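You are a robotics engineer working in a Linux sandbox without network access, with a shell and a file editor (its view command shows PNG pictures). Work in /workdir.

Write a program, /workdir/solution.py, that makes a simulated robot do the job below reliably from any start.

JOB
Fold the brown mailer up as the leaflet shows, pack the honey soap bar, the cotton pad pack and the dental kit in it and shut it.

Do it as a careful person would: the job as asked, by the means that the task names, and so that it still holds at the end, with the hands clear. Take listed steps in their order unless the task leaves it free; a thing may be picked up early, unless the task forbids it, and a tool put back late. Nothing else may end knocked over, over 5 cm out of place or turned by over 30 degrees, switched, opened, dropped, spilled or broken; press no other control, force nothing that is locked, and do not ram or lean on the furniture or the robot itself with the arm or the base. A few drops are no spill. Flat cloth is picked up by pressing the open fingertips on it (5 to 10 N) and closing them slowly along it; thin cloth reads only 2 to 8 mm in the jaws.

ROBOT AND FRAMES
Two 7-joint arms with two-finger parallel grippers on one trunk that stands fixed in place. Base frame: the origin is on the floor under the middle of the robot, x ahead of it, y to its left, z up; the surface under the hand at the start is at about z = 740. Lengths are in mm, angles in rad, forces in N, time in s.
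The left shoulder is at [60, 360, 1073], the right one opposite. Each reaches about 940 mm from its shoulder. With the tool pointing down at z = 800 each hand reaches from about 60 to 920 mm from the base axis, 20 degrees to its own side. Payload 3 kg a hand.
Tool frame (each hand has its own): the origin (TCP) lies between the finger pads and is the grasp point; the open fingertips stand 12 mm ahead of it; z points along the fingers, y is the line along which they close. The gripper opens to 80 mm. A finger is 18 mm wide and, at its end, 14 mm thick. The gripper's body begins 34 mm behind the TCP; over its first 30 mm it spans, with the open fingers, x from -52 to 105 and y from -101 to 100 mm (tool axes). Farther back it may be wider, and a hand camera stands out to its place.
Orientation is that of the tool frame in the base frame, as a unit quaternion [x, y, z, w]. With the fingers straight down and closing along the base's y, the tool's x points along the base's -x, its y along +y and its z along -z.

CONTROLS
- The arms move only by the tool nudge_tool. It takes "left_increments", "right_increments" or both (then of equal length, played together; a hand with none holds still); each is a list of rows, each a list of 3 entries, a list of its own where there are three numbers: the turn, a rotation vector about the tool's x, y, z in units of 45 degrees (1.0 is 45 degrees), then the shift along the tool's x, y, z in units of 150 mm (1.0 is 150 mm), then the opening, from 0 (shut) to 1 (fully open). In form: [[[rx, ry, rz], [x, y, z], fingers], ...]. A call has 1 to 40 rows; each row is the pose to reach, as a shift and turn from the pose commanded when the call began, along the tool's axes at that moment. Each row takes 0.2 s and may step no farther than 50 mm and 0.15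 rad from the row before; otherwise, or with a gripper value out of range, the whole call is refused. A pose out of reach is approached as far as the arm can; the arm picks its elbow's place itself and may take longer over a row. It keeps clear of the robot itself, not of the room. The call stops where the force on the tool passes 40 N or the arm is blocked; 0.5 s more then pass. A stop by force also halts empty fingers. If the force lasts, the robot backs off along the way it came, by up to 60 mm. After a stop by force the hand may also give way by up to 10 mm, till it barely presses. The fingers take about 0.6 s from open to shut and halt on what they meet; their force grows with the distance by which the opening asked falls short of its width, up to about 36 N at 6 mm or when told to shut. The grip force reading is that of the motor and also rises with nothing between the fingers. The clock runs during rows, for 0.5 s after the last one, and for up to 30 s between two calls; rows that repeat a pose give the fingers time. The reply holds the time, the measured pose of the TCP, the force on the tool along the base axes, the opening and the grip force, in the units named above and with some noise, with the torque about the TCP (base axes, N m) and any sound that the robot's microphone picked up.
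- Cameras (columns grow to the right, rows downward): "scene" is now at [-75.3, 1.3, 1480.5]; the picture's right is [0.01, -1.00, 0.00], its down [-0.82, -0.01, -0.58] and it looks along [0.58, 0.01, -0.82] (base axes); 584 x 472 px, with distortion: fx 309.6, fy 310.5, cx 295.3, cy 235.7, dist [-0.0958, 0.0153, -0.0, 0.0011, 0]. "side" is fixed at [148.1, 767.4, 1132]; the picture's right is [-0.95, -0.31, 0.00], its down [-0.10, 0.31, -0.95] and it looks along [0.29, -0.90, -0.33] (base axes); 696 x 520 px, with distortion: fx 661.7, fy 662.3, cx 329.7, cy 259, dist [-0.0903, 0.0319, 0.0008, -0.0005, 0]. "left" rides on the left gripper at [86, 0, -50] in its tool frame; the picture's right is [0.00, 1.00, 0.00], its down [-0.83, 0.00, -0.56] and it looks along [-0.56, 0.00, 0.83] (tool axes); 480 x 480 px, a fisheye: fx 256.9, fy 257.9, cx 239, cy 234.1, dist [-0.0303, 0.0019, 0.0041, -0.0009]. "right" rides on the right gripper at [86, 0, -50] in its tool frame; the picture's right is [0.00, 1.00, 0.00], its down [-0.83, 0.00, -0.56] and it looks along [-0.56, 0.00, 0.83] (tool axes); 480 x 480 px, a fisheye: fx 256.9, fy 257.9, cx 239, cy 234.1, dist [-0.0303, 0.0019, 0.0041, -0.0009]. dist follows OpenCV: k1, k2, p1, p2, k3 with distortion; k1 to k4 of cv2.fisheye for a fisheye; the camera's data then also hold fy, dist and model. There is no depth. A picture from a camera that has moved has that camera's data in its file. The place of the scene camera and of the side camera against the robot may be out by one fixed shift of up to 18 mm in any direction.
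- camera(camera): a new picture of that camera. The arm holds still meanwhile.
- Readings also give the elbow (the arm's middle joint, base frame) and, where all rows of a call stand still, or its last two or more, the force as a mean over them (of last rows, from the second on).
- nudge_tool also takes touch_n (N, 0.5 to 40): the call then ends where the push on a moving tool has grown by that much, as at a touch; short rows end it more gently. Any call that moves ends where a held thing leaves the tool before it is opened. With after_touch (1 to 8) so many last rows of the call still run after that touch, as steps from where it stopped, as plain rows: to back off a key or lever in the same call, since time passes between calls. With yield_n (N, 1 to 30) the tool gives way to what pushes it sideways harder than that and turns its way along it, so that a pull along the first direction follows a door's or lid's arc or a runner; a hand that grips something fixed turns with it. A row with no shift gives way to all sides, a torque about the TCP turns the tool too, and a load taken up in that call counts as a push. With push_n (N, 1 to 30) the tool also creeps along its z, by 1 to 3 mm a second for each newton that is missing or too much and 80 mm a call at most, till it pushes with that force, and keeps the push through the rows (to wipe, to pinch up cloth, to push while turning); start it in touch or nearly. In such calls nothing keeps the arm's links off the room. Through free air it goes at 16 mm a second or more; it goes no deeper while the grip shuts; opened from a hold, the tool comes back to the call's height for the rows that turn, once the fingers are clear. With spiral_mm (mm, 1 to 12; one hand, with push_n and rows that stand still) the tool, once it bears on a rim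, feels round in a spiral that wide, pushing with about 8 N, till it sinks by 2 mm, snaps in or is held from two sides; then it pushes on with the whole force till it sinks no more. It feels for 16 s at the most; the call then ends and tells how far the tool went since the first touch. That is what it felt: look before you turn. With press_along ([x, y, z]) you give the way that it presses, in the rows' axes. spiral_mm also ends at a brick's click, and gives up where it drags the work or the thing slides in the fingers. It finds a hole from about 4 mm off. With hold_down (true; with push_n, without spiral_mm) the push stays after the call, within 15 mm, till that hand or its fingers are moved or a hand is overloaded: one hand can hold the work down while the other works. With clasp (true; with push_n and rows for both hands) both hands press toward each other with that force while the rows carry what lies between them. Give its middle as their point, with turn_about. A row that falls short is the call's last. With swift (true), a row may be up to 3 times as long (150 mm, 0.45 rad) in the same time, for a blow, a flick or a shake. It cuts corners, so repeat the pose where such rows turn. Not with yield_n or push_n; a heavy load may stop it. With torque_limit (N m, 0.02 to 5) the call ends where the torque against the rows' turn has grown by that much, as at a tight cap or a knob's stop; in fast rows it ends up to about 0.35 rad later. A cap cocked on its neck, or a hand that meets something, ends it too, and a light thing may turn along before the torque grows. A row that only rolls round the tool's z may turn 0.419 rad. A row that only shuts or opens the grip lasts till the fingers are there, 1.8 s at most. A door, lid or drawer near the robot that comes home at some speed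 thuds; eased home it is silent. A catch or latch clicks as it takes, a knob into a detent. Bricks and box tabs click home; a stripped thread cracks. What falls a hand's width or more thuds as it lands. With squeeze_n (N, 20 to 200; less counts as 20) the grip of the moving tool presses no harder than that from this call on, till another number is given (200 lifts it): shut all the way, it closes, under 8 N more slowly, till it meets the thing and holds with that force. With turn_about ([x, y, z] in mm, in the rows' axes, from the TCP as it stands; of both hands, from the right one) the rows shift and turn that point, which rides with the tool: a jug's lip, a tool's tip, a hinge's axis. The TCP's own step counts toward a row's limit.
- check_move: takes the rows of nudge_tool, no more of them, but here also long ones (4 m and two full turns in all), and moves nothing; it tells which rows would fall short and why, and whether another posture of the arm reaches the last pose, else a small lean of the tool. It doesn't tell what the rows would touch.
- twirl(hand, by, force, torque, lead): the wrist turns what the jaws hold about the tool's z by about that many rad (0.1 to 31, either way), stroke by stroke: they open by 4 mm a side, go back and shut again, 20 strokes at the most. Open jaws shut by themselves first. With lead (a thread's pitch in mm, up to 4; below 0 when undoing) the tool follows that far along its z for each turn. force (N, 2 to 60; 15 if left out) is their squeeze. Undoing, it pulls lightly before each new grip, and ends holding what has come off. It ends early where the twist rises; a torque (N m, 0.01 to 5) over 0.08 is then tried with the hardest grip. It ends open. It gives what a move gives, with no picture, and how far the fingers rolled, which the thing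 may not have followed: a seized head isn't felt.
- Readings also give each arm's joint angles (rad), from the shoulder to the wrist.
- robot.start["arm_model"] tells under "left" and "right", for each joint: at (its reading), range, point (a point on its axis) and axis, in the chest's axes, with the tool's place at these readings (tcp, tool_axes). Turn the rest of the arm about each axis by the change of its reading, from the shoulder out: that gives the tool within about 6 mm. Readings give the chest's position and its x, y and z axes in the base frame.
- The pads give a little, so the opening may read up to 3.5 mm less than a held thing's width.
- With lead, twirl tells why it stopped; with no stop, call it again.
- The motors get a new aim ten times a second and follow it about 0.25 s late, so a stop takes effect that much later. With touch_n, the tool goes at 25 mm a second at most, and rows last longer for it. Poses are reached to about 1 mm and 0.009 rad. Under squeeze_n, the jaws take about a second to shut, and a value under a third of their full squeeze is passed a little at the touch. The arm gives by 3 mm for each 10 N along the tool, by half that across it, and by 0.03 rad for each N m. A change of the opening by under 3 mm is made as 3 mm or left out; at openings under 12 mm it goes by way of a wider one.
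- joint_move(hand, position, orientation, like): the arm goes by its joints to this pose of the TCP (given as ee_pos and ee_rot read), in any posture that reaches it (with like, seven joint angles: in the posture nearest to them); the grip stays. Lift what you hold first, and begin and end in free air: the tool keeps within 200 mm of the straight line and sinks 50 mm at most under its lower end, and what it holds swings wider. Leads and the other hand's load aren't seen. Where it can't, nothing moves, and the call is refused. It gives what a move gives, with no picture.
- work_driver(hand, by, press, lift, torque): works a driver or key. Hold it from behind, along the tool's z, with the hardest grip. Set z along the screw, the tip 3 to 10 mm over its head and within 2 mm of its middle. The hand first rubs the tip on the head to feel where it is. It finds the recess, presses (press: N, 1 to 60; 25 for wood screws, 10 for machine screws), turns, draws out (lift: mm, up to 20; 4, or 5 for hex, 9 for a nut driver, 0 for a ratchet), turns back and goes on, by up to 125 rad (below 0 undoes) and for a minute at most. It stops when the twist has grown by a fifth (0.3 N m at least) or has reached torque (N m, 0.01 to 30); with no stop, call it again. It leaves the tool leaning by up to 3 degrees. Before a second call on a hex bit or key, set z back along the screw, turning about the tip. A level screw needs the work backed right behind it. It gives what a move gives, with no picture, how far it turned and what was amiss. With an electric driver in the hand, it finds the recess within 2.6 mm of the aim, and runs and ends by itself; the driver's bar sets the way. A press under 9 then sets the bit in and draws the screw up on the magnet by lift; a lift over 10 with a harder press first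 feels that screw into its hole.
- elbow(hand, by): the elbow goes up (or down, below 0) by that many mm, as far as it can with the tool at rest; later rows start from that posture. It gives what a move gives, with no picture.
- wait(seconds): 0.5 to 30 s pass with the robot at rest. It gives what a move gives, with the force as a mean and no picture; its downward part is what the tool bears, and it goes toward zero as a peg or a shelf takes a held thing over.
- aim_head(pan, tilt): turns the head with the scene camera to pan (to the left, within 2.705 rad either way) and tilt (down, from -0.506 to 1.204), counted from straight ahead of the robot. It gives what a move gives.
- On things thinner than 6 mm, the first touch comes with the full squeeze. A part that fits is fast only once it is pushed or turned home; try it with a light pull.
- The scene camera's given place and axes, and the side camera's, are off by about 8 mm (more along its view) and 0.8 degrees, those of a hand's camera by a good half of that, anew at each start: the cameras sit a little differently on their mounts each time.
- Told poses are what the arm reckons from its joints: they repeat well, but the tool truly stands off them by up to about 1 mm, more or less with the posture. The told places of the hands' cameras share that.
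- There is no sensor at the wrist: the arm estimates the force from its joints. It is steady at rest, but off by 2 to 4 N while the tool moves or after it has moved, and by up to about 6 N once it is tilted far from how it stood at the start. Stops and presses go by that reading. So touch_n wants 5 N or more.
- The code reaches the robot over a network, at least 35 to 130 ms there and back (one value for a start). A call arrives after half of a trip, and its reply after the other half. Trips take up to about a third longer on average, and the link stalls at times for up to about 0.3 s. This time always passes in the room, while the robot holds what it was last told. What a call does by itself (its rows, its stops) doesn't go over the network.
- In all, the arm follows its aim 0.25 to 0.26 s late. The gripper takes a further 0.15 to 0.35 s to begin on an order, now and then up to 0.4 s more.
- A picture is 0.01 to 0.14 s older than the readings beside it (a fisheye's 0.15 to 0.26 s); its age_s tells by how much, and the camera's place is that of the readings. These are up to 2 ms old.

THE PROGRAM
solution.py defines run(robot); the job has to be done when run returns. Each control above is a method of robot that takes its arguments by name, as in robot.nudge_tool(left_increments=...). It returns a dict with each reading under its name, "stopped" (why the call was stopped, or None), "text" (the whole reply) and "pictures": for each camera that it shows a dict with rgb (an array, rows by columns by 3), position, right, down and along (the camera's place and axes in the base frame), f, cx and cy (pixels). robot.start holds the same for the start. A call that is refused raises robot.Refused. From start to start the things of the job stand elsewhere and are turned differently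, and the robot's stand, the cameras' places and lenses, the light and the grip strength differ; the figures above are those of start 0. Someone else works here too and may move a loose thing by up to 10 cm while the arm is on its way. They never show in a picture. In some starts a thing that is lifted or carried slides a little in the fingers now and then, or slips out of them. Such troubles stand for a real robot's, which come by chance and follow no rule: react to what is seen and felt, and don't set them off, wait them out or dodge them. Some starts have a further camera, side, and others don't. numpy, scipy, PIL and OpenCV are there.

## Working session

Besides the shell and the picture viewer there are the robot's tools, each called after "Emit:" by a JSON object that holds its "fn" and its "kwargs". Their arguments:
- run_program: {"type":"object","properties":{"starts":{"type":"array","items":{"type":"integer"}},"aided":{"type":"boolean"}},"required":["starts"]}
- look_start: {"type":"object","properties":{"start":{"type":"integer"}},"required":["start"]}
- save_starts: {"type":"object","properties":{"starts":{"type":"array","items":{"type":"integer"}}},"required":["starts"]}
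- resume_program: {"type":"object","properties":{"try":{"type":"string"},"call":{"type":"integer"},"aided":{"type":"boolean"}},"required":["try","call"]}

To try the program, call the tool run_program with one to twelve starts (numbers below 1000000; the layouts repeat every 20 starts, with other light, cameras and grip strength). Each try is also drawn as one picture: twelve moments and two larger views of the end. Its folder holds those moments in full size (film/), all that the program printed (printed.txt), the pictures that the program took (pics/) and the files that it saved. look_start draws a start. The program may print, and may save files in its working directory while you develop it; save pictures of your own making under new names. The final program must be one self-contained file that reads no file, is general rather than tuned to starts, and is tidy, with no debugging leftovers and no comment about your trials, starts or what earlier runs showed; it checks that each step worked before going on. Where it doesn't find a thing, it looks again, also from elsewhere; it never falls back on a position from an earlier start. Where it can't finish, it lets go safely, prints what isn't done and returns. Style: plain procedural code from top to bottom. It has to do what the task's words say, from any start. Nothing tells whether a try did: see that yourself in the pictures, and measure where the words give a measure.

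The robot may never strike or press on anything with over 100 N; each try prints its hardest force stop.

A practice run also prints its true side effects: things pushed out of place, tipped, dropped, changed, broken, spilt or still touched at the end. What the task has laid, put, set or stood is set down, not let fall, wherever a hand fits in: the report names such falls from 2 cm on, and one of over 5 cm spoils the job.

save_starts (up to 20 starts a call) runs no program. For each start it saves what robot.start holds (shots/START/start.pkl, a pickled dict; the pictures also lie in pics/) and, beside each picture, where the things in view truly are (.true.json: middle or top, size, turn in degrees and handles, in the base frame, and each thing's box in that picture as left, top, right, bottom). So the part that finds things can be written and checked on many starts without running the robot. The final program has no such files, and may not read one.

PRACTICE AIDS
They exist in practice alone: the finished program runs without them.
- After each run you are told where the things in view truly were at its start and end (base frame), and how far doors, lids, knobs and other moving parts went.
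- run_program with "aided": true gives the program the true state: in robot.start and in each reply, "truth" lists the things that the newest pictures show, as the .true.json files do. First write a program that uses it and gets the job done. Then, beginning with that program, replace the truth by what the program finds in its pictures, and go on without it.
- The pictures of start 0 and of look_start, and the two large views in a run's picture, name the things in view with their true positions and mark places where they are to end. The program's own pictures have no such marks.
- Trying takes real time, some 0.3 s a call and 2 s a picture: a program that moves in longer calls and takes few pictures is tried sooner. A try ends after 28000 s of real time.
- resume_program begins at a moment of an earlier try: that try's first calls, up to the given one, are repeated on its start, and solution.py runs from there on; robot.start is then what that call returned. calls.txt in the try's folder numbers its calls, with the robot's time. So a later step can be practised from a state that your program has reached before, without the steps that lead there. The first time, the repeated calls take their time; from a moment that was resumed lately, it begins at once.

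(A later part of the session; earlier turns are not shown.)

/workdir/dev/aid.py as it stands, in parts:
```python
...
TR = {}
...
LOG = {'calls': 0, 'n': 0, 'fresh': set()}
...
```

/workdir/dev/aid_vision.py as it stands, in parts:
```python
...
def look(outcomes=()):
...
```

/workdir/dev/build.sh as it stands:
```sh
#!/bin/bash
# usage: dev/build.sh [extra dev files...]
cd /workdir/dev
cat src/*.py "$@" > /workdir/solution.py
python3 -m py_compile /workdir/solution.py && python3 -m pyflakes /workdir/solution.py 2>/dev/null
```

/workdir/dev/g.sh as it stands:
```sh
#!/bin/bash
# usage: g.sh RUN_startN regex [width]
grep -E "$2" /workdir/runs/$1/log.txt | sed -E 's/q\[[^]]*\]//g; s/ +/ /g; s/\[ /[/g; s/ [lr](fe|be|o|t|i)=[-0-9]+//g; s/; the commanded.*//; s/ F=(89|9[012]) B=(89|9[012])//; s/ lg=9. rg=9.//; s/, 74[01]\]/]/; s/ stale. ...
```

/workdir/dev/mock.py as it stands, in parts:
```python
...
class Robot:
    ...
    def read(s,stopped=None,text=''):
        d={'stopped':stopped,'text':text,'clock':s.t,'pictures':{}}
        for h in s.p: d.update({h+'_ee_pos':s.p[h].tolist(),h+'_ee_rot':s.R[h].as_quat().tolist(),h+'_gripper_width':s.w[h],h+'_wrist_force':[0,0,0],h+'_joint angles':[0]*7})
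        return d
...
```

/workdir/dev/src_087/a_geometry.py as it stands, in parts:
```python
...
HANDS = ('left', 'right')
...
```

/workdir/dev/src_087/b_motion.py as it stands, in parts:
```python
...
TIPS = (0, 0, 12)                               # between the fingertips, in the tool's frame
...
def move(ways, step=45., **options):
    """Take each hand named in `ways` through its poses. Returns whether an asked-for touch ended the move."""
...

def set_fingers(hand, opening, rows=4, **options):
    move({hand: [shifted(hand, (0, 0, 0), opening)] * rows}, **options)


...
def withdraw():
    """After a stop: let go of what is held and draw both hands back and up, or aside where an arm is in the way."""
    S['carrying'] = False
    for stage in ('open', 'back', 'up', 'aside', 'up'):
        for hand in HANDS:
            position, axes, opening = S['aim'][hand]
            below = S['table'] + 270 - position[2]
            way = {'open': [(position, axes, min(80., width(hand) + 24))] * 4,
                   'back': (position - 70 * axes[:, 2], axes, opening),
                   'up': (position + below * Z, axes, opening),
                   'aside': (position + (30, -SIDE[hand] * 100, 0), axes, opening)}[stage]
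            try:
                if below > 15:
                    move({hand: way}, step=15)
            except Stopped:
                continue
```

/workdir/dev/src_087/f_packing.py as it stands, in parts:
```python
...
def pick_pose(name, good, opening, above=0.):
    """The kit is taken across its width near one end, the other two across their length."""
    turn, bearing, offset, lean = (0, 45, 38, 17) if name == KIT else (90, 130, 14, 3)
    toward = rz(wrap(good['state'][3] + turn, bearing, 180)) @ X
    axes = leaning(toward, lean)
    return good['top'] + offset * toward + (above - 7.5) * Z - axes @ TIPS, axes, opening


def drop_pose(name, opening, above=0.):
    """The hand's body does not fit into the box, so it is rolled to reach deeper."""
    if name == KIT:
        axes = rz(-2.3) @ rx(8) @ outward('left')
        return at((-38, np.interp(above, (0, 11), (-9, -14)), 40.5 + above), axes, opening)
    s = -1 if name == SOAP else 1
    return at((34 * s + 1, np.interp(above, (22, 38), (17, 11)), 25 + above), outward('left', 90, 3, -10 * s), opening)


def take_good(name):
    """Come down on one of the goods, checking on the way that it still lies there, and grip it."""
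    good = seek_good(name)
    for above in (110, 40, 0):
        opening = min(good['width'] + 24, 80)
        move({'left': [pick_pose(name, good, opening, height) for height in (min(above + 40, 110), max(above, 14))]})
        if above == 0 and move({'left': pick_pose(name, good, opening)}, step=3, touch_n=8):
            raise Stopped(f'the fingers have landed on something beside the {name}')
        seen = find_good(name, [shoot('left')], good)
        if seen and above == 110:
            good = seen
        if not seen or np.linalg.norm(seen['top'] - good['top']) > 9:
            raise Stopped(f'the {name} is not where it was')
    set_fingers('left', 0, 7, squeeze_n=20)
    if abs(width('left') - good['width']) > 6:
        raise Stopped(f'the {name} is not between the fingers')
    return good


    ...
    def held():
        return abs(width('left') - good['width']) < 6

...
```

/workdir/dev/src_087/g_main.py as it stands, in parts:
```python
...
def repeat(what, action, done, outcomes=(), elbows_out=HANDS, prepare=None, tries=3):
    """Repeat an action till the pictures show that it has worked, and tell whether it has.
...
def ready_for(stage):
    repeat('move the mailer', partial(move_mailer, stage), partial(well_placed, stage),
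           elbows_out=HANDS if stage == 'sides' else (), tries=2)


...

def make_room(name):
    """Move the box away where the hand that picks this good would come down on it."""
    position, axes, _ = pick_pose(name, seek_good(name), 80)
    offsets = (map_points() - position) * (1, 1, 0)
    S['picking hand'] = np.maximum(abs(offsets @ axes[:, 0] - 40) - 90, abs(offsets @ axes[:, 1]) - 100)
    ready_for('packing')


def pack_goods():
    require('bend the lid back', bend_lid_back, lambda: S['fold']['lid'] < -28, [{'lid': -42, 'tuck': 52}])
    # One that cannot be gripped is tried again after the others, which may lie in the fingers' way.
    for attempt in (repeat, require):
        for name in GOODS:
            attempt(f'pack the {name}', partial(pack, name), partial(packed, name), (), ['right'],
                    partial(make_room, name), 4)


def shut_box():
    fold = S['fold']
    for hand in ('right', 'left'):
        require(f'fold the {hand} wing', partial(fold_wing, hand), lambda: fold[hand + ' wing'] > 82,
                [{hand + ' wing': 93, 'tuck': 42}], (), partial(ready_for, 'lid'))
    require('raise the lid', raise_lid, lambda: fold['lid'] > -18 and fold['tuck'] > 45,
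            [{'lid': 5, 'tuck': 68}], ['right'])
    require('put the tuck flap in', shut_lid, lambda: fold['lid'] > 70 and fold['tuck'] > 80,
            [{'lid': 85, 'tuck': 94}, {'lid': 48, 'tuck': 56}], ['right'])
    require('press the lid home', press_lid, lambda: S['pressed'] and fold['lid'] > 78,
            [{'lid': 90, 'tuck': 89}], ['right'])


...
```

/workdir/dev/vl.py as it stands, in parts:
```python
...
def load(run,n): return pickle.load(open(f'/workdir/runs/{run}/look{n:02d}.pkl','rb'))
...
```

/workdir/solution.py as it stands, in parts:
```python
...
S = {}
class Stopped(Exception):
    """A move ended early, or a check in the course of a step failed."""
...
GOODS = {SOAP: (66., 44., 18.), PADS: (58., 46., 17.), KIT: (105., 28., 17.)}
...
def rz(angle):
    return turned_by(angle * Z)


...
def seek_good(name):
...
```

```bash
cd /workdir; python3 - <<'E'
import re
p='dev/src/b_motion.py'; s=open(p).read()
s=s.replace('''def set_fingers(hand''','''def blocked(hand, way, step, force):
    """Follow a way till the hand meets something. A touch counts only if it comes again, as the reading is noisy."""
    return all(move({hand: rest}, step=step, touch_n=force) for rest in (way, way[-1]))


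def set_fingers(hand''',1)
open(p,'w').write(s)

p='dev/src/f_packing.py'; s=open(p).read()
s=s.replace("np.interp(above, (0, 11), (-9, -14))","np.interp(above, (0, 11), (-13, -14))")
s=s.replace('''    except Stopped:
        if held():
''','''    except Stopped:
        set_fingers('left', 0, 7)
        if held():
''')
s=s.replace('''def take_good(name):''','''def stands_tall(name):
    return seek_good(name)['top'][2] > S['table'] + 38


def lay_flat(name, trial):
    """Tip over one of the goods that stands on its side, away from the other two."""
    good, others = seek_good(name), np.array([seek_good(other)['top'] for other in GOODS if other != name])
    _, axes, _ = pick_pose(name, good, 0)
    away = max((rz(good['state'][3] + turn) @ X for turn in (-90, 90)),
               key=lambda way: np.linalg.norm(good['top'] + 40 * way - others, axis=1).min())

    def finger(ahead, above):
        return good['top'] + ahead * away + above * Z - axes @ TIPS, axes, 0

    move({'left': [finger(-34, 110), finger(-34, 14)]})
    if move({'left': finger(-34, -10)}, step=3, touch_n=8):
        raise Stopped(f'the fingers have landed on the {name}')
    move({'left': [finger(-18, -10), finger(-4, -5), finger(8, -5)]}, step=3, touch_n=10)
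    move({'left': [finger(-10, 10), finger(-10, 110)]}, step=15)


def take_good(name):''',1)
open(p,'w').write(s)

p='dev/src/g_main.py'; s=open(p).read()
s=s.replace('''def make_room(name):
    """Move the box away where the hand that picks this good would come down on it."""
''','''def ready_good(name):
    """Move the box away where the hand that picks this good would come down on it, and see that the good lies flat."""
''')
s=s.replace('''    ready_for('packing')
''','''    ready_for('packing')
    repeat(f'lay the {name} flat', partial(lay_flat, name), lambda: not stands_tall(name), (), ['right'], tries=1)
''')
s=s.replace("partial(make_room, name)","partial(ready_good, name)")
s=s.replace('''lambda: fold['lid'] > 70 and fold['tuck'] > 80,
            [{'lid': 85, 'tuck': 94}, {'lid': 48, 'tuck': 56}], ['right'])''','''lambda: fold['lid'] > 60 and fold['tuck'] > 80,
            [{'lid': 85, 'tuck': 94}, {'lid': 48, 'tuck': 62}, {'lid': 33, 'tuck': 72}], ['right'], tries=4)''')
open(p,'w').write(s)
E
dev/build.sh; awk 'length>120' solution.py; dev/g.sh 088_start173 '^##' 220 | sed -n 12,30p; dev/g.sh 088_start184 '^##' 220 | tail -12
```

```text
## Broken off (pack the honey soap bar): row 11 (left hand):  passed its limit at 40 N (the readings are from after the stop)
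## LOOK15 c213 t580 pack the honey soap bar: L=-42 T=52 M[439, -129] y-86 t0 err[1.4 -0.1]y0.1 q 0.95 soap[-344 56 26]y68t90 pad[-394 109 12]y45t0 kit[-445 164 12]y39t0
## good honey soap bar 3 [0.4 -2.2 12.6] (array([471.4, 215.8, 767.6, 162.6]), 66.0)
## good honey soap bar 3 [0.4 -2.2 12.6] (array([471.4, 215.8, 767.6, 162.6]), 66.0)
## good honey soap bar 3 [0.4 -2.2 12.6] (array([471.4, 215.8, 767.6, 162.6]), 66.0)
## good honey soap bar 1 [-0.3 -1.5 12.3] (array([470.7, 216.5, 767.3, 161.6]), 66.0)
## good honey soap bar 1 [-1.4 -1.4 12.4] (array([469.6, 216.6, 767.4, 161.9]), 66.0)
## good honey soap bar 1 [-0.4 -0.1 12.6] (array([470.6, 217.9, 767.6, 161.5]), 66.0)
## LOOK19 c232 t616 pack the honey soap bar: L=-42 T=52 M[440, -130] y-86 t0 err[1. -0.7]y0.1 q 0.95 soap[-35 29 25]y1t90 pad[-395 108 12]y45t0 kit[-446 163 12]y39t0
## good honey soap bar 3 [0.7 -1.5 13.7] (array([466.7, -94.5, 767.7, 93.5]), 66.0)
## LOOK23 c251 t652 pack the cotton pad pack: L=-42 T=52 M[440, -130] y-86 t0 err[0.9 -0.6]y0.0 q 0.95 soap[-40 29 25]y2t90 pad[38 24 11]y0t0 kit[-446 163 12]y39t0
## LOOK27 c270 t688 pack the dental kit: L=-42 T=52 M[439, -130] y-86 t0 err[0.9 -0.1]y0.1 q 0.95 soap[-40 29 25]y2t90 pad[38 28 11]y1t0 kit[-4 -9 11]y1t0
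## good honey soap bar 3 [0.8 0.9 13.7] (array([465.8, -87.1, 767.7, 91.8]), 66.0)
## LOOK28 c283 t731 fold the right wing: L=-43 T=41 rg=92 M[436, -129] y-86 t0 err[0.4 -0.5]y-0.2 q 0.95 
## LOOK29 c295 t770 fold the left wing: L=-43 T=41 M[435, -128] y-86 t0 err[1.1 -0.9]y-0.6 q 0.96 
## LOOK30 c307 t816 raise the lid: L=5 T=68 M[431, -127] y-87 t0 err[1.6 -0.5]y0.2 q 0.96 soap[-40 29 25]y-1t90 pad[41 31 11]y1t0 kit[-2 -8 11]y0t0
## LOOK31 c328 t863 put the tuck flap in: L=83 T=96 M[423, -130] y-87 t0 err[1. -0.8]y0.2 rg-31 q 0.98 soap[-40 30 25]y-1t90 pad[42 32 11]y1t0 kit[-2 -7 11]y0t0
## LOOK32 c336 t887 press the lid home: L=91 T=88 M[423, -130] y-87 t0 err[1. -0.6]y0.3 lg-16 rg-30 q 0.98 soap[-40 30 25]y-1t90 pad[42 32 11]y1t0 kit[-3 -7 11]y0t0
## The mailer is folded, packed and shut.
## LOOK11 c197 t546 bend the lid back: L=-42 T=52 M[459, -260] y-86 t0 err[-0.1 -0.2]y0.1 q 0.96 soap[-382 244 13]y30t0 pad[-353 165 12]y23t0 kit[-329 96 12]y17t0
## LOOK15 c217 t585 pack the honey soap bar: L=-42 T=52 M[459, -260] y-86 t0 err[-0. -0.2]y0.0 q 0.98 soap[-35 31 12]y0t0 pad[-353 165 12]y23t0 kit[-329 96 12]y17t0
## LOOK19 c236 t621 pack the cotton pad pack: L=-42 T=52 M[459, -259] y-86 t0 err[0.5 -0. ]y0.1 q 0.96 soap[-39 30 12]y1t0 pad[37 31 11]y0t0 kit[-328 96 12]y17t0
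## LOOK23 c255 t656 pack the dental kit: L=-42 T=52 M[459, -259] y-86 t0 err[0.7 -0.1]y0.2 q 0.96 soap[-39 30 12]y1t0 pad[38 31 11]y0t0 kit[-4 -8 11]y1t0
## LOOK24 c265 t677 move the mailer: L=-42 T=52 M[441, -129] y-86 t0 err[-0.6 -0.2]y0.4 q 0.95 
## LOOK25 c277 t715 fold the right wing: L=-43 T=41 rg=92 M[433, -130] y-86 t0 err[-1.4 0.3]y0.6 q 0.91 
## LOOK26 c289 t754 fold the left wing: L=-42 T=42 M[430, -131] y-85 t0 err[-0.5 -0.4]y-0.0 q 0.93 
## LOOK27 c301 t802 raise the lid: L=5 T=69 M[427, -129] y-85 t0 err[-0.1 -0.2]y-0.2 q 0.95 soap[-39 31 12]y0t0 pad[39 26 11]y0t0 kit[-3 -13 11]y0t0
## LOOK28 c332 t878 put the tuck flap in: L=47 T=67 M[433, -134] y-86 t0 err[0.9 -0.3]y0.7 T-3 q 0.91 soap[-44 29 12]y0t0 pad[47 26 11]y1t0 kit[-4 -16 11]y0t0
## LOOK29 c352 t920 put the tuck flap in: L=49 T=66 M[439, -139] y-86 t0 err[0.5 -0.2]y0.5 T-3 lg+11 q 0.92 soap[-49 27 12]y0t0 pad[49 26 11]y2t0 kit[-5 -16 11]y1t0
## LOOK30 c377 t975 put the tuck flap in: L=49 T=76 M[451, -144] y-86 t0 err[0.3 -0.2]y0.2 lg+10 q 0.92 soap[-54 28 12]y-1t0 pad[53 27 11]y3t0 kit[-7 -16 11]y1t0
## Not done: put the tuck flap in, and the steps after it.
```

```bash
cd /workdir; cat > dev/_res2.py <<'P'


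RESUME = {580: ('088_start173', 15, 'pack the honey', 'pack the honey'), 878: ('088_start184', 28, 'put the tuck', '')}


def survey():
    run_name, number, LOG['first'], LOG['last'] = RESUME[min(RESUME, key=lambda t: abs(t - S['reading']['clock']))]
    d = pickle.load(open(f'/workdir/runs/{run_name}/look{number:02d}.pkl', 'rb'))
    aim = S['aim']
    S.update(d['S'])
    S['aim'] = {h: (*aim[h][:2], d['S']['aim'][h][2]) for h in HANDS}
    TR.update({k: v for k, v in d['truth'].items()})
    look()


_logged_repeat = repeat


def repeat(what, *a, **k):
    LOG['on'] = LOG.get('on') or LOG['first'] in what
    if not LOG['on']:
        return True
    result = _logged_repeat(what, *a, **k)
    if LOG['last'] and LOG['last'] in what:
        raise SystemExit
    return result
P
dev/build.sh aid.py aid_vision.py _res2.py; echo ok
```

```text
ok
```

Emit:
{"fn": "resume_program", "kwargs": {"try": "088_start173", "call": 213, "aided": true}}

```text
start 173: the program ran to its end; ended at 638 s after 31 calls; force stops 1, the hardest at 40 N; side effects: none; picture: runs/089_start173/film.png
truly, at the start (base frame, mm): brown mailer middle [430.0, -127.0, 741.0], turned -110.0 degrees; honey soap bar middle [462.0, 213.0, 753.0], turned -34.0 degrees; brown mailer inside top [434.0, -128.0, 743.0], turned -110.0 degrees; cotton pad pack middle [520.0, 273.0, 752.0], turned -41.0 degrees; dental kit middle [571.0, 326.0, 752.0], turned -47.0 degrees; brown mailer lid middle [598.0, -188.0, 741.0], turned to -0.0 degrees (shut 90.0, open 0.0); welcome goods tray middle [514.0, 267.0, 744.0], turned -44.0 degrees; brown mailer back wall middle [515.0, -158.0, 741.0], turned to -0.0 degrees (shut 90.0, open 0.0); brown mailer left lid wing middle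 [636.0, -83.0, 741.0], turned to 0.0 degrees (shut 90.0, open 0.0); brown mailer left back ear middle [554.0, -44.0, 741.0], turned to 0.0 degrees (shut 90.0, open 0.0); brown mailer tuck flap middle [678.0, -217.0, 741.0], turned to -0.0 degrees (shut 90.0, open 0.0); brown mailer right lid wing middle [560.0, -292.0, 741.0], turned to 0.0 degrees (shut 90.0, open 0.0); brown mailer right back ear middle [472.0, -270.0, 741.0], turned to 0.0 degrees (shut 90.0, open 0.0); mailer leaflet middle [838.0, -175.0, 873.0], turned -80.0 degrees; brown mailer left outer wall middle [475.0, -4.0, 741.0], turned to -0.0 degrees (shut 90.0, open 0.0); brown mailer left wall top middle [487.0, 30.0, 741.0], turned to 0.0 degrees (shut 90.0, open 0.0)
truly, at the end (base frame, mm): brown mailer middle [439.0, -129.0, 741.0], turned -86.0 degrees; honey soap bar middle [462.0, -96.0, 752.0], turned 95.0 degrees; brown mailer inside top [443.0, -129.0, 743.0], turned -86.0 degrees; cotton pad pack middle [519.0, 273.0, 752.0], turned -41.0 degrees; dental kit middle [571.0, 326.0, 752.0], turned -47.0 degrees; brown mailer left lid wing middle [526.0, -11.0, 848.0], turned to -1.2 degrees (shut 90.0, open 0.0); brown mailer right lid wing middle [542.0, -233.0, 848.0], turned to -0.9 degrees (shut 90.0, open 0.0); brown mailer left wall top middle [432.0, -34.0, 807.0], turned to 89.2 degrees (shut 90.0, open 0.0); brown mailer right wall top middle [446.0, -224.0, 807.0], turned to 88.2 degrees (shut 90.0, open 0.0); brown mailer left outer wall middle [432.0, -31.0, 774.0], turned to 89.6 degrees (shut 90.0, open 0.0); brown mailer right front ear middle [414.0, -226.0, 773.0], turned to 89.5 degrees (shut 90.0, open 0.0); brown mailer right outer wall middle [446.0, -227.0, 774.0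], turned to 89.6 degrees (shut 90.0, open 0.0); brown mailer left inner wall middle [433.0, -38.0, 775.0], turned to 90.2 degrees (shut 90.0, open 0.0); brown mailer left front ear middle [401.0, -36.0, 773.0], turned to 89.5 degrees (shut 90.0, open 0.0); brown mailer right inner wall middle [446.0, -220.0, 775.0], turned to 91.2 degrees (shut 90.0, open 0.0); brown mailer left back ear middle [464.0, -32.0, 772.0], turned to 89.5 degrees (shut 90.0, open 0.0)
truly, parts that move: brown mailer lid turns from 90 (shut) to 0 (open) degrees: -0 at the start, -74.5 to 3.1 on the way, -42.4 at the end; brown mailer back wall turns from 90 (shut) to 0 (open) degrees: -0 at the start, -0 to 137.8 on the way, 90.5 at the end; brown mailer left lid wing turns from 90 (shut) to 0 (open) degrees: 0 at the start, -1.2 to 0.3 on the way, -1.2 at the end; brown mailer left back ear turns from 90 (shut) to 0 (open) degrees: 0 at the start, -0.5 to 159.2 on the way, 89.5 at the end; brown mailer tuck flap turns from 90 (shut) to 0 (open) degrees: -0 at the start, -1.6 to 90.5 on the way, 51.8 at the end; brown mailer right lid wing turns from 90 (shut) to 0 (open) degrees: 0 at the start, -1 to 0.6 on the way, -0.9 at the end; brown mailer right back ear turns from 90 (shut) to 0 (open) degrees: 0 at the start, 0 to 159.5 on the way, 89.5 at the end; brown mailer left outer wall turns from 90 (shut) to 0 (open) degrees: -0 at the start, -2.5 to 90 on the way, 89.6 at the end
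```

Emit:
{"fn": "resume_program", "kwargs": {"try": "088_start184", "call": 332, "aided": true}}

```text
start 184: the program ran to its end; ended at 1021 s after 70 calls; force stops 0; side effects: none; picture: runs/090_start184/film.png
truly, at the start (base frame, mm): brown mailer middle [509.0, -272.0, 741.0], turned -71.0 degrees; honey soap bar middle [676.0, 138.0, 753.0], turned 124.0 degrees; brown mailer inside top [513.0, -270.0, 743.0], turned -71.0 degrees; cotton pad pack middle [599.0, 104.0, 752.0], turned 117.0 degrees; dental kit middle [532.0, 75.0, 752.0], turned 111.0 degrees; welcome goods tray middle [607.0, 108.0, 744.0], turned 114.0 degrees; brown mailer right outer wall middle [552.0, -395.0, 741.0], turned to -0.0 degrees (shut 90.0, open 0.0); brown mailer right wall top middle [564.0, -429.0, 741.0], turned to 0.0 degrees (shut 90.0, open 0.0); brown mailer right back ear middle [632.0, -356.0, 741.0], turned to 0.0 degrees (shut 90.0, open 0.0); brown mailer right inner wall middle [575.0, -463.0, 741.0], turned to 0.0 degrees (shut 90.0, open 0.0); brown mailer right front ear middle [465.0, -415.0, 741.0], turned to -0.0 degrees (shut 90.0, open 0.0); brown mailer back wall middle [594.0, -242.0, 741.0], turned to -0.0 degrees (shut 90.0, open 0.0); brown mailer right lid wing middle [714.0, -318.0, 741.0], turned to 0.0 degrees (shut 90.0, open 0.0); brown mailer front wall middle [424.0, -301.0, 741.0], turned to 0.0 degrees (shut 90.0, open 0.0); brown mailer lid middle [677.0, -213.0, 741.0], turned to -0.0 degrees (shut 90.0, open 0.0); brown mailer left lid wing middle [641.0, -108.0, 741.0], turned to 0.0 degrees (shut 90.0, open 0.0)
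truly, at the end (base frame, mm): brown mailer middle [387.0, -140.0, 741.0], turned -85.0 degrees; honey soap bar middle [416.0, -96.0, 752.0], turned 93.0 degrees; brown mailer inside top [391.0, -139.0, 743.0], turned -85.0 degrees; cotton pad pack middle [422.0, -179.0, 751.0], turned 96.0 degrees; dental kit middle [375.0, -136.0, 751.0], turned 97.0 degrees; brown mailer left lid wing middle [380.0, -53.0, 828.0], turned to 90.2 degrees (shut 90.0, open 0.0); brown mailer right lid wing middle [394.0, -225.0, 828.0], turned to 92.7 degrees (shut 90.0, open 0.0); brown mailer left wall top middle [380.0, -45.0, 807.0], turned to 86.9 degrees (shut 90.0, open 0.0); brown mailer right wall top middle [395.0, -235.0, 807.0], turned to 89.9 degrees (shut 90.0, open 0.0); brown mailer tuck flap middle [342.0, -143.0, 864.0], turned to 85.6 degrees (shut 90.0, open 0.0); brown mailer left outer wall middle [379.0, -41.0, 774.0], turned to 89.6 degrees (shut 90.0, open 0.0); brown mailer right front ear middle [363.0, -237.0, 773.0], turned to 89.5 degrees (shut 90.0, open 0.0); brown mailer right outer wall middle [395.0, -238.0, 774.0], turned to 89.6 degrees (shut 90.0, open 0.0); brown mailer left inner wall middle [380.0, -49.0, 775.0], turned to 92.4 degrees (shut 90.0, open 0.0); brown mailer left front ear middle [348.0, -47.0, 773.0], turned to 89.5 degrees (shut 90.0, open 0.0); brown mailer right inner wall middle [395.0, -231.0, 775.0], turned to 89.5 degrees (shut 90.0, open 0.0)
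truly, parts that move: brown mailer right outer wall turns from 90 (shut) to 0 (open) degrees: -0 at the start, -0 to 90.4 on the way, 89.6 at the end; brown mailer right wall top turns from 90 (shut) to 0 (open) degrees: 0 at the start, 0 to 97.9 on the way, 89.9 at the end; brown mailer right back ear turns from 90 (shut) to 0 (open) degrees: 0 at the start, 0 to 159.2 on the way, 89.5 at the end; brown mailer right inner wall turns from 90 (shut) to 0 (open) degrees: 0 at the start, 0 to 101.7 on the way, 89.5 at the end; brown mailer right front ear turns from 90 (shut) to 0 (open) degrees: -0 at the start, -0 to 159.9 on the way, 89.5 at the end; brown mailer back wall turns from 90 (shut) to 0 (open) degrees: -0 at the start, -0 to 137.7 on the way, 90.9 at the end; brown mailer right lid wing turns from 90 (shut) to 0 (open) degrees: 0 at the start, -0.8 to 156.4 on the way, 92.7 at the end; brown mailer front wall turns from 90 (shut) to 0 (open) degrees: 0 at the start, -36.9 to 119.1 on the way, 89.4 at the end
```

```bash
cd /workdir; dev/g.sh 089_start173 '.' 200 | cut -c1-200
```

```text
1 t583 views_from:635 look:644 look:1740 L=-42 T=52 M[439, -129] y-86 t0 
## LOOK1 c4 t583 start: L=-42 T=52 M[439, -129] y-86 t0 err[1.1 -0.1]y0.1 q 0.95 
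## good honey soap bar 3 [-1.3 -1.6 12.6] (array([453.7, 207.4, 767.6, 156.9]), 66.0)
## good honey soap bar 3 [-1.3 -1.6 12.6] (array([453.7, 207.4, 767.6, 156.9]), 66.0)
## good honey soap bar 3 [-1.3 -1.6 12.6] (array([453.7, 207.4, 767.6, 156.9]), 66.0)
## good honey soap bar 3 [-1.3 -1.6 12.6] (array([453.7, 207.4, 767.6, 156.9]), 66.0)
good cotton pad pack 3 [0.1 -2.6 0.3] (array([519.1, 270.4, 754.3, 139.3]), 58.0)
good dental kit 3 [-0.8 -3.1 0.4] (array([570.2, 322.9, 754.4, 133.3]), 28.0)
5 t590 lay_flat:1446 |l [-365 54 62] F[0 1 2] w21 L=-42 T=52 M[439, -129] y-86 t0 
6 t592 lay_flat:1447 |l [-366 53 38] F[-1 0 0] w0.0 L=-42 T=52 M[439, -129] y-86 t0 
7 t596 lay_flat:1449 |l [-328 35 43] F[0 0 0] w0.0 L=-42 T=52 M[439, -129] y-86 t0 
8 t598 lay_flat:1450 |l [-345 42 158] F[0 0 0] w0.0 L=-42 T=52 M[439, -129] y-86 t0 
9 t601 views_from:635 look:644 look:1740 L=-42 T=52 M[439, -129] y-86 t0 
## LOOK2 c12 t601 lay the honey soap bar flat: L=-42 T=52 M[439, -129] y-86 t0 err[1.2 -0.2]y0.0 q 0.95 
good honey soap bar 3 [-0.2 -2.6 -3.5] (array([441.8, 175.4, 754.5, 157.3]), 66.0)
13 t604 pack:1482 L=-42 T=52 M[439, -129] y-86 t0 
good honey soap bar 3 [-0.2 -2.6 -3.5] (array([441.8, 175.4, 754.5, 157.3]), 66.0)
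14 t607 take_good:1458 pack:1483 |l [-317 31 124] F[1 1 0] w80 L=-42 T=52 M[439, -129] y-86 t0 
good honey soap bar 1 [-1.5 -3.3 -3.1] (array([440.5, 174.7, 754.9, 157.4]), 66.0)
16 t609 take_good:1458 pack:1483 |l [-316 29 55] F[1 0 2] w80 L=-42 T=52 M[439, -129] y-86 t0 
good honey soap bar 1 [-0.6 -1.3 -2.6] (array([441.4, 176.7, 755.4, 158.6]), 66.0)
18 t611 take_good:1458 pack:1483 |l [-316 29 29] F[-1 0 1] w80 L=-42 T=52 M[439, -129] y-86 t0 
19 t612 take_good:1459 pack:1483 |l [-316 29 15] F[-1 0 2] w80 L=-42 T=52 M[439, -129] y-86 t0 
good honey soap bar 1 [0.4 0.6 -2.1] (array([442.4, 178.6, 755.9, 159.5]), 66.0)
21 t616 set_fingers:282 take_good:1466 pack:1483 |l [-316 29 15] F[-1 0 1] w66 L=-42 T=52 M[439, -129] y-86 t0 
22 t623 pack:1489 |l [-33 11 89] F[0 0 0] w66 L=-42 T=52 M[439, -129] y-86 t0 
23 t625 pack:1492 |l [-33 11 63] F[1 0 0] w66 L=-42 T=52 M[439, -129] y-86 t0 
24 t627 pack:1501 |l [-32 16 36] F[-1 -1 0] w66 L=-42 T=52 M[439, -129] y-86 t0 
25 t629 set_down:1477 pack:1502 |l [-33 16 25] F[1 -1 -1] w66 L=-42 T=52 M[439, -129] y-86 t0 
26 t631 set_fingers:282 set_down:1479 pack:1502 |l [-33 16 25] F[1 -1 0] w71 L=-42 T=52 M[439, -129] y-86 t0 
27 t634 set_down:1480 pack:1502 |l [-33 11 135] F[0 2 0] w71 L=-42 T=52 M[439, -129] y-86 t0 
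28 t637 views_from:635 look:644 look:1740 L=-42 T=52 M[439, -129] y-86 t0 
## LOOK6 c31 t637 pack the honey soap bar: L=-42 T=52 M[439, -129] y-86 t0 err[1.5 -0.2]y0.0 q 0.95 soap[-31 25 12]y1t180 pad[-395 108 12]y45t0 kit[-445 163 12]y39t0
good honey soap bar 3 [0.8 -1.6 0.7] (array([462.8, -97.6, 754.7, 93.4]), 66.0)
```

```bash
cd /workdir; dev/g.sh 090_start184 '.' 200 | cut -c1-200
```

```text
1 t879 views_from:635 look:644 look:1740 L=47 T=86 M[398, -137] y-85 t0 
## LOOK1 c4 t879 start: L=47 T=86 M[398, -137] y-85 t0 err[0.5 -0.9]y-0.5 q 0.87 
5 t884 hold_rim:1341 shut_lid:1379 |l [-102 1 72] F[-2 0 0] w63 L=37 T=86 M[398, -137] y-85 t0 
6 t887 touch_down:290 hold_rim:1342 shut_lid:1379 |l [-102 1 66] F[-1 0 0] w63 L=37 T=86 M[398, -138] y-85 t0 !! row 12 (left hand):  changed by as much as was asked
7 t888 hold_rim:1343 shut_lid:1379 |l [-102 1 66] F[-2 -1 7] w63 L=37 T=86 M[398, -138] y-85 t0 
8 t891 shut_lid:1380 |l [-102 1 65] F[-2 -1 7] w63 |r [0 -13 153] F[1 0 0] w80 L=37 T=86 M[398, -138] y-85 t0 
9 t893 shut_lid:1382 |l [-102 1 65] F[-2 -1 6] w63 |r [-1 -15 115] F[1 1 1] w80 L=42 T=92 M[398, -138] y-85 t0 
10 t895 shut_lid:1383 |l [-102 1 65] F[-2 -1 6] w63 |r [0 -4 110] F[1 -1 1] w75 L=40 T=107 M[398, -138] y-85 t0 
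11 t896 shut_lid:1384 |l [-102 1 65] F[-1 1 5] w63 |r [0 -9 110] F[1 0 2] w58 L=42 T=112 M[398, -138] y-85 t0 
12 t898 shut_lid:1385 |l [-102 1 65] F[-1 1 6] w63 |r [0 -6 108] F[2 -1 2] w53 L=44 T=120 M[398, -138] y-85 t0 
13 t903 shut_lid:1386 |l [-102 1 65] F[-1 1 5] w63 |r [0 -6 108] F[2 -1 2] w53 L=44 T=120 M[398, -138] y-85 t0 
14 t906 shut_lid:1387 |l [-102 1 65] F[-2 0 6] w63 |r [0 -13 98] F[3 0 2] w53 L=52 T=120 M[398, -138] y-85 t0 
15 t907 <genexpr>:278 blocked:278 shut_lid:1388 |l [-102 1 65] F[-2 0 6] w63 |r [0 -17 85] F[2 0 0] w53 L=61 T=120 M[398, -138] y-85 t0 
16 t910 shut_lid:1390 |l [-171 0 145] F[-1 0 -1] w63 |r [0 -17 85] F[2 0 1] w53 L=61 T=120 M[398, -138] y-85 t0 
17 t912 shut_lid:1392 |l [-171 0 145] F[-1 -1 -1] w63 |r [-1 -22 85] F[3 1 1] w60 L=63 T=109 M[396, -138] y-85 t0 
18 t913 shut_lid:1392 |l [-171 0 145] F[0 -1 -1] w63 |r [0 -34 83] F[3 1 2] w80 L=65 T=105 M[391, -139] y-86 t0 
19 t916 <genexpr>:278 blocked:278 shut_lid:1393 |l [-171 0 145] F[0 -1 -1] w63 |r [0 -38 66] F[3 2 2] w80 L=85 T=94 M[391, -139] y-86 t0 
20 t918 shut_lid:1394 |l [-171 0 145] F[0 0 -1] w63 |r [0 -38 155] F[2 1 1] w80 L=45 T=86 M[388, -139] y-86 t0 
21 t921 views_from:635 look:644 look:1740 L=45 T=86 M[388, -139] y-86 t0 
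## LOOK2 c24 t921 put the tuck flap in: L=45 T=86 M[388, -139] y-86 t0 err[-0.6 -0.3]y0.2 q 0.95 soap[-41 32 12]y-1t0 pad[41 32 11]y2t0 kit[-5 -12 11]y2t0
25 t928 stand_behind:1351 shut_lid:1379 |l [-48 66 36] F[1 0 -1] w79 L=45 T=86 M[388, -139] y-86 t0 
26 t930 shut_lid:1380 |l [-48 66 36] F[-1 -1 -1] w79 |r [0 -24 141] F[3 0 0] w80 L=45 T=86 M[388, -139] y-86 t0 
27 t933 shut_lid:1382 |l [-48 66 36] F[0 0 0] w79 |r [0 -17 112] F[1 0 2] w80 L=47 T=90 M[388, -139] y-85 t0 
28 t934 shut_lid:1383 |l [-48 66 36] F[0 0 0] w79 |r [0 -17 112] F[1 0 2] w80 L=47 T=90 M[388, -139] y-85 t0 !! right hand out of reach, approached as far as the arm can: row 2 (row 2: the arm would m
## Broken off (put the tuck flap in): a pose is out of reach.
29 t935 withdraw:339 |l [-48 66 36] F[0 0 0] w79 |r [0 -17 112] F[1 0 2] w80 L=47 T=90 M[388, -139] y-85 t0 
30 t936 withdraw:339 |l [-48 66 36] F[0 0 0] w79 |r [0 -17 112] F[1 0 2] w80 L=47 T=90 M[388, -139] y-85 t0 
31 t939 withdraw:339 |l [-48 110 92] F[-1 1 0] w79 |r [0 -17 112] F[1 0 2] w80 L=47 T=90 M[388, -139] y-85 t0 
32 t941 withdraw:339 |l [-48 109 91] F[-1 1 -1] w79 |r [0 -23 182] F[1 1 0] w80 L=45 T=86 M[388, -139] y-85 t0 
33 t944 withdraw:339 |r [0 -23 182] F[1 0 0] w80 L=45 T=86 M[388, -139] y-85 t0 
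34 t947 withdraw:339 L=45 T=86 M[388, -139] y-85 t0 
35 t950 settle:319 L=45 T=86 M[388, -139] y-85 t0 
36 t952 views_from:635 look:644 look:1740 L=45 T=86 M[388, -139] y-85 t0 
## LOOK3 c39 t952 put the tuck flap in: L=45 T=86 M[388, -139] y-85 t0 err[-0.6 0.4]y-0.5 lg+14 q 0.94 soap[-41 33 12]y-2t0 pad[42 31 11]y1t0 kit[-5 -12 11]y2t0
40 t960 stand_behind:1351 shut_lid:1379 |l [-47 65 36] F[0 1 -2] w79 L=45 T=86 M[387, -139] y-86 t0 
41 t965 shut_lid:1380 |l [-47 65 36] F[-1 0 0] w79 |r [0 -24 141] F[3 1 0] w80 L=45 T=86 M[387, -139] y-86 t0 
42 t967 shut_lid:1382 |l [-47 65 36] F[0 0 -1] w79 |r [0 -17 113] F[2 0 0] w80 L=48 T=92 M[387, -139] y-86 t0 !! right hand out of reach, approached as far as the arm can: row 8 (row 8: the arm would 
43 t968 shut_lid:1383 |l [-47 65 36] F[-1 0 -1] w79 |r [0 -17 113] F[2 0 0] w80 L=48 T=92 M[387, -139] y-86 t0 !! right hand out of reach, approached as far as the arm can: row 1 (row 1: the arm would
## Broken off (put the tuck flap in): a pose is out of reach.
44 t969 withdraw:339 |l [-47 65 36] F[0 0 -1] w79 |r [0 -17 113] F[2 0 0] w80 L=48 T=92 M[387, -139] y-86 t0 
45 t970 withdraw:339 |l [-47 65 36] F[0 0 -1] w79 |r [0 -17 113] F[2 0 0] w80 L=48 T=92 M[387, -139] y-86 t0 
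46 t972 withdraw:339 |l [-47 108 92] F[0 0 -3] w79 |r [0 -17 113] F[1 0 0] w80 L=48 T=92 M[387, -139] y-86 t0 
47 t974 withdraw:339 |l [-47 107 92] F[0 0 -2] w79 |r [0 -24 183] F[4 0 0] w80 L=45 T=86 M[387, -139] y-86 t0 
48 t978 withdraw:339 |r [0 -25 183] F[4 0 0] w80 L=45 T=86 M[387, -139] y-86 t0 
49 t980 withdraw:339 L=45 T=86 M[387, -139] y-86 t0 
50 t984 settle:319 L=45 T=86 M[387, -139] y-86 t0 
51 t988 settle:319 L=45 T=86 M[387, -139] y-86 t0 
52 t989 views_from:635 look:644 look:1740 L=45 T=86 M[387, -139] y-86 t0 
## LOOK4 c55 t989 put the tuck flap in: L=45 T=86 M[387, -139] y-86 t0 err[0.3 0.1]y0.4 lg+14 q 0.92 soap[-41 32 12]y-1t0 pad[42 32 11]y2t0 kit[-4 -12 11]y2t0
56 t996 stand_behind:1351 shut_lid:1379 |l [-48 66 36] F[0 1 0] w79 L=45 T=86 M[387, -140] y-86 t0 
57 t999 shut_lid:1380 |l [-49 66 35] F[1 1 -1] w79 |r [0 -24 141] F[4 2 1] w80 L=45 T=86 M[387, -140] y-85 t0 
58 t1001 shut_lid:1382 |l [-49 66 35] F[0 0 0] w79 |r [0 -17 113] F[2 0 1] w80 L=47 T=90 M[387, -140] y-85 t0 
59 t1002 shut_lid:1383 |l [-49 66 35] F[0 0 0] w79 |r [0 -17 113] F[2 0 0] w80 L=47 T=90 M[387, -140] y-85 t0 !! right hand out of reach, approached as far as the arm can: row 2 (row 2: the arm would 
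## Broken off (put the tuck flap in): a pose is out of reach.
60 t1004 withdraw:339 |l [-49 66 35] F[0 0 0] w79 |r [0 -17 113] F[2 0 0] w80 L=47 T=90 M[387, -140] y-85 t0 
61 t1005 withdraw:339 |l [-49 66 35] F[0 0 0] w79 |r [0 -17 113] F[2 1 0] w80 L=47 T=90 M[387, -140] y-85 t0 
62 t1007 withdraw:339 |l [-48 109 91] F[-1 2 0] w79 |r [0 -18 113] F[2 1 1] w80 L=47 T=90 M[387, -140] y-85 t0 
63 t1009 withdraw:339 |l [-48 109 91] F[-1 3 -1] w79 |r [0 -24 182] F[2 1 -1] w80 L=45 T=86 M[387, -140] y-85 t0 
64 t1013 withdraw:339 |r [0 -24 182] F[3 1 0] w80 L=45 T=86 M[387, -140] y-85 t0 
65 t1015 withdraw:339 L=45 T=86 M[387, -140] y-85 t0 
66 t1018 settle:319 L=45 T=86 M[387, -140] y-85 t0 
67 t1021 views_from:635 look:644 look:1740 L=45 T=86 M[387, -140] y-85 t0 
## LOOK5 c70 t1021 put the tuck flap in: L=45 T=86 M[387, -140] y-85 t0 err[-0.4 0.3]y-0.5 lg+13 q 0.93 soap[-41 33 12]y-2t0 pad[42 31 11]y1t0 kit[-5 -12 11]y2t0
## Not done: put the tuck flap in, and the steps after it.
```

```bash
cd /workdir; grep -E '^(28|42|43|59) ' runs/090_start184/log.txt | cut -c1-600; cat /tmp/t_stop.py; ls runs/090_start184 runs/090_start184/film
```

```text
28 t934 shut_lid:1383 |l [-48  66  36] F[0 0 0] w79 q[ 0.   0.5  1.3 -2.6] |r [  0 -17 112] F[1 0 2] w80 q[-1.4 -0.8  0.4 -0.5] F=89 B=91 L=47 T=90 lfe=90 lbe=90 lo=90 lt=87 li=92 lg=90 rfe=90 rbe=90 ro=90 rt=90 ri=90 rg=93 M[388, -139, 741] y-85 t0 !! right hand out of reach, approached as far as the arm can: row 2 (row 2: the arm would meet the other arm; short by 5.0 mm and 0.017 rad)
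42 t967 shut_lid:1382 |l [-47  65  36] F[ 0  0 -1] w79 q[-0.   0.5  1.3 -2.6] |r [  0 -17 113] F[2 0 0] w80 q[ 1.6  1.4  1.  -1.9] F=89 B=91 L=48 T=92 lfe=90 lbe=90 lo=90 lt=87 li=92 lg=90 rfe=90 rbe=90 ro=90 rt=90 ri=90 rg=93 M[387, -139, 741] y-86 t0 !! right hand out of reach, approached as far as the arm can: row 8 (row 8: the arm would meet the other arm; short by 3.0 mm and 0.035 rad)
43 t968 shut_lid:1383 |l [-47  65  36] F[-1  0 -1] w79 q[-0.   0.5  1.3 -2.6] |r [  0 -17 113] F[2 0 0] w80 q[ 1.6  1.4  1.  -1.9] F=89 B=91 L=48 T=92 lfe=90 lbe=90 lo=90 lt=87 li=92 lg=90 rfe=90 rbe=90 ro=90 rt=90 ri=90 rg=93 M[387, -139, 741] y-86 t0 !! right hand out of reach, approached as far as the arm can: row 1 (row 1: the arm would meet the other arm; short by 5.0 mm and 0.052 rad)
59 t1002 shut_lid:1383 |l [-49  66  35] F[0 0 0] w79 q[-0.   0.5  1.3 -2.6] |r [  0 -17 113] F[2 0 0] w80 q[-1.4 -0.8  0.4 -0.4] F=89 B=91 L=47 T=90 lfe=90 lbe=90 lo=90 lt=87 li=92 lg=90 rfe=90 rbe=90 ro=90 rt=90 ri=90 rg=93 M[387, -140, 741] y-85 t0 !! right hand out of reach, approached as far as the arm can: row 2 (row 2: the arm would meet the other arm; short by 5.0 mm and 0.017 rad)
import sys; sys.path[:0]=['/workdir/dev']
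import numpy as np, glob
src=''.join(open(f).read() for f in sorted(glob.glob('/workdir/dev/src/*.py')))
G={}; exec(src,G); S=G['S']
import model
from kin import ARM, Rot
REC=[]
def move(ways,step=45.,**o):
    rows=G['rows_through']({h:w if isinstance(w,list) else [w] for h,w in ways.items()},step)
    for i in range(len(next(iter(rows.values())))):
        S['aim'].update({h:rows[h][i] for h in rows}); REC.append((sys._getframe(1).f_lineno,dict(S['aim']),list(rows)))
    return False
G.update(move=move,wait=lambda s:None,touch_down=lambda h,r:move({h:G['shifted'](h,(0,0,-5))}),blocked=lambda h,w,s,f:move({h:w},s))
def ik(a,p,R,q):
    for k in range(12):
        x,Rx,P,A=a.fk(q); e=np.r_[(p-x)/300,Rot.from_matrix(R@Rx.T).as_rotvec()]
        J=np.vstack([np.cross(A,x-P).T/300,A.T]); dq=J.T@np.linalg.solve(J@J.T+1e-4*np.eye(6),e)
        q=np.clip(q+dq*min(1,0.3/(abs(dq).max()+1e-9)),a.lo,a.hi)
        if abs(dq).max()<0.005: break
    return q,np.linalg.norm(a.fk(q)[0]-p)
g=np.array([(x,y,z) for x in range(-60,110,5) for y in range(-105,106,5) for z in range(-300,14,5)],float)
def surf(op):
    d=np.min(list(model.handsdf(g,op).values()),axis=0); return g[(d<=0)&(d>-6)]
SF=surf(80)
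def pts(h,q):
    x,R,P,A=ARM[h].fk(q); k=[P[1],P[2],P[3],P[4],P[6],x-100*R[:,2]]
    return np.array([a+(b-a)*t for a,b in zip(k,k[1:]) for t in np.linspace(0,1,8)])
for place in ((430,-125,-86),(460,-135,-86),(410,-160,-86),(480,-150,-86)):
  for lid,tuck in ((49,66),(40,62),(52,78)):
    REC.clear(); S.update(place=np.array(place,float),table=740.,fold={'lid':lid,'tuck':tuck}); S['aim']={h:G['parked'](h) for h in G['HANDS']}
    q={'left':np.array(G['POSTURES']['left'][0]),'right':np.array(G['POSTURES']['right'][1])}
    for h in q:
        for _ in range(4): q[h],_e=ik(ARM[h],*G['parked'](h)[:2],q[h])
    G['shut_lid'](0); G['park']()
    o,T=G['mailer_frame'](); hh=[];aa=[];err=[];mar=[];q6=[];cl=set()
    A=dict(F=90,B=90,L=lid,T=tuck,lo=90,ro=90,lt=90,rt=90,li=90,ri=90,lfe=90,rfe=90,lbe=90,rbe=90,lw=92,rw=92)
    for i,(ln,aim,who) in enumerate(REC):
        for h in q: q[h],e=ik(ARM[h],*aim[h][:2],q[h]); err.append(e)
        pl,Rl,_=aim['left']; pr,Rr,op=aim['right']
        P=(SF@Rl.T+pl-pr)@Rr
        hh.append((min(d.min() for d in model.handsdf(P[::2],op).values()),ln))
        aa.append(np.linalg.norm(pts('left',q['left'])[:,None]-pts('right',q['right'])[None],axis=2).min())
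        mar.append(ARM['left'].margin(q['left']).min()); q6.append(q['left'][5])
        if who==['left'] and place[0]==430 and lid==40 and i%2==0: cl.add(model.clear(A,T.T@(pl-o),T.T@Rl,80,12))
        if ln and who==['left']: qs=q['left']
    print(place,lid,'hand-hand',np.round(min(hh),0),'arm-arm %.0f err %.1f margin %.2f q6min %.2f'%(min(aa),max(err),min(mar),min(q6)),cl or '')
runs/090_start184:
calls.txt
film
film.png
log.txt
look01.pkl
look02.pkl
look03.pkl
look04.pkl
look05.pkl
pics
printed.txt
solution.py

runs/090_start184/film:
00_0s.png
01_43s.png
02_92s.png
03_114s.png
04_176s.png
05_265s.png
06_374s.png
07_522s.png
08_719s.png
09_849s.png
10_952s.png
11_1021s.png
```

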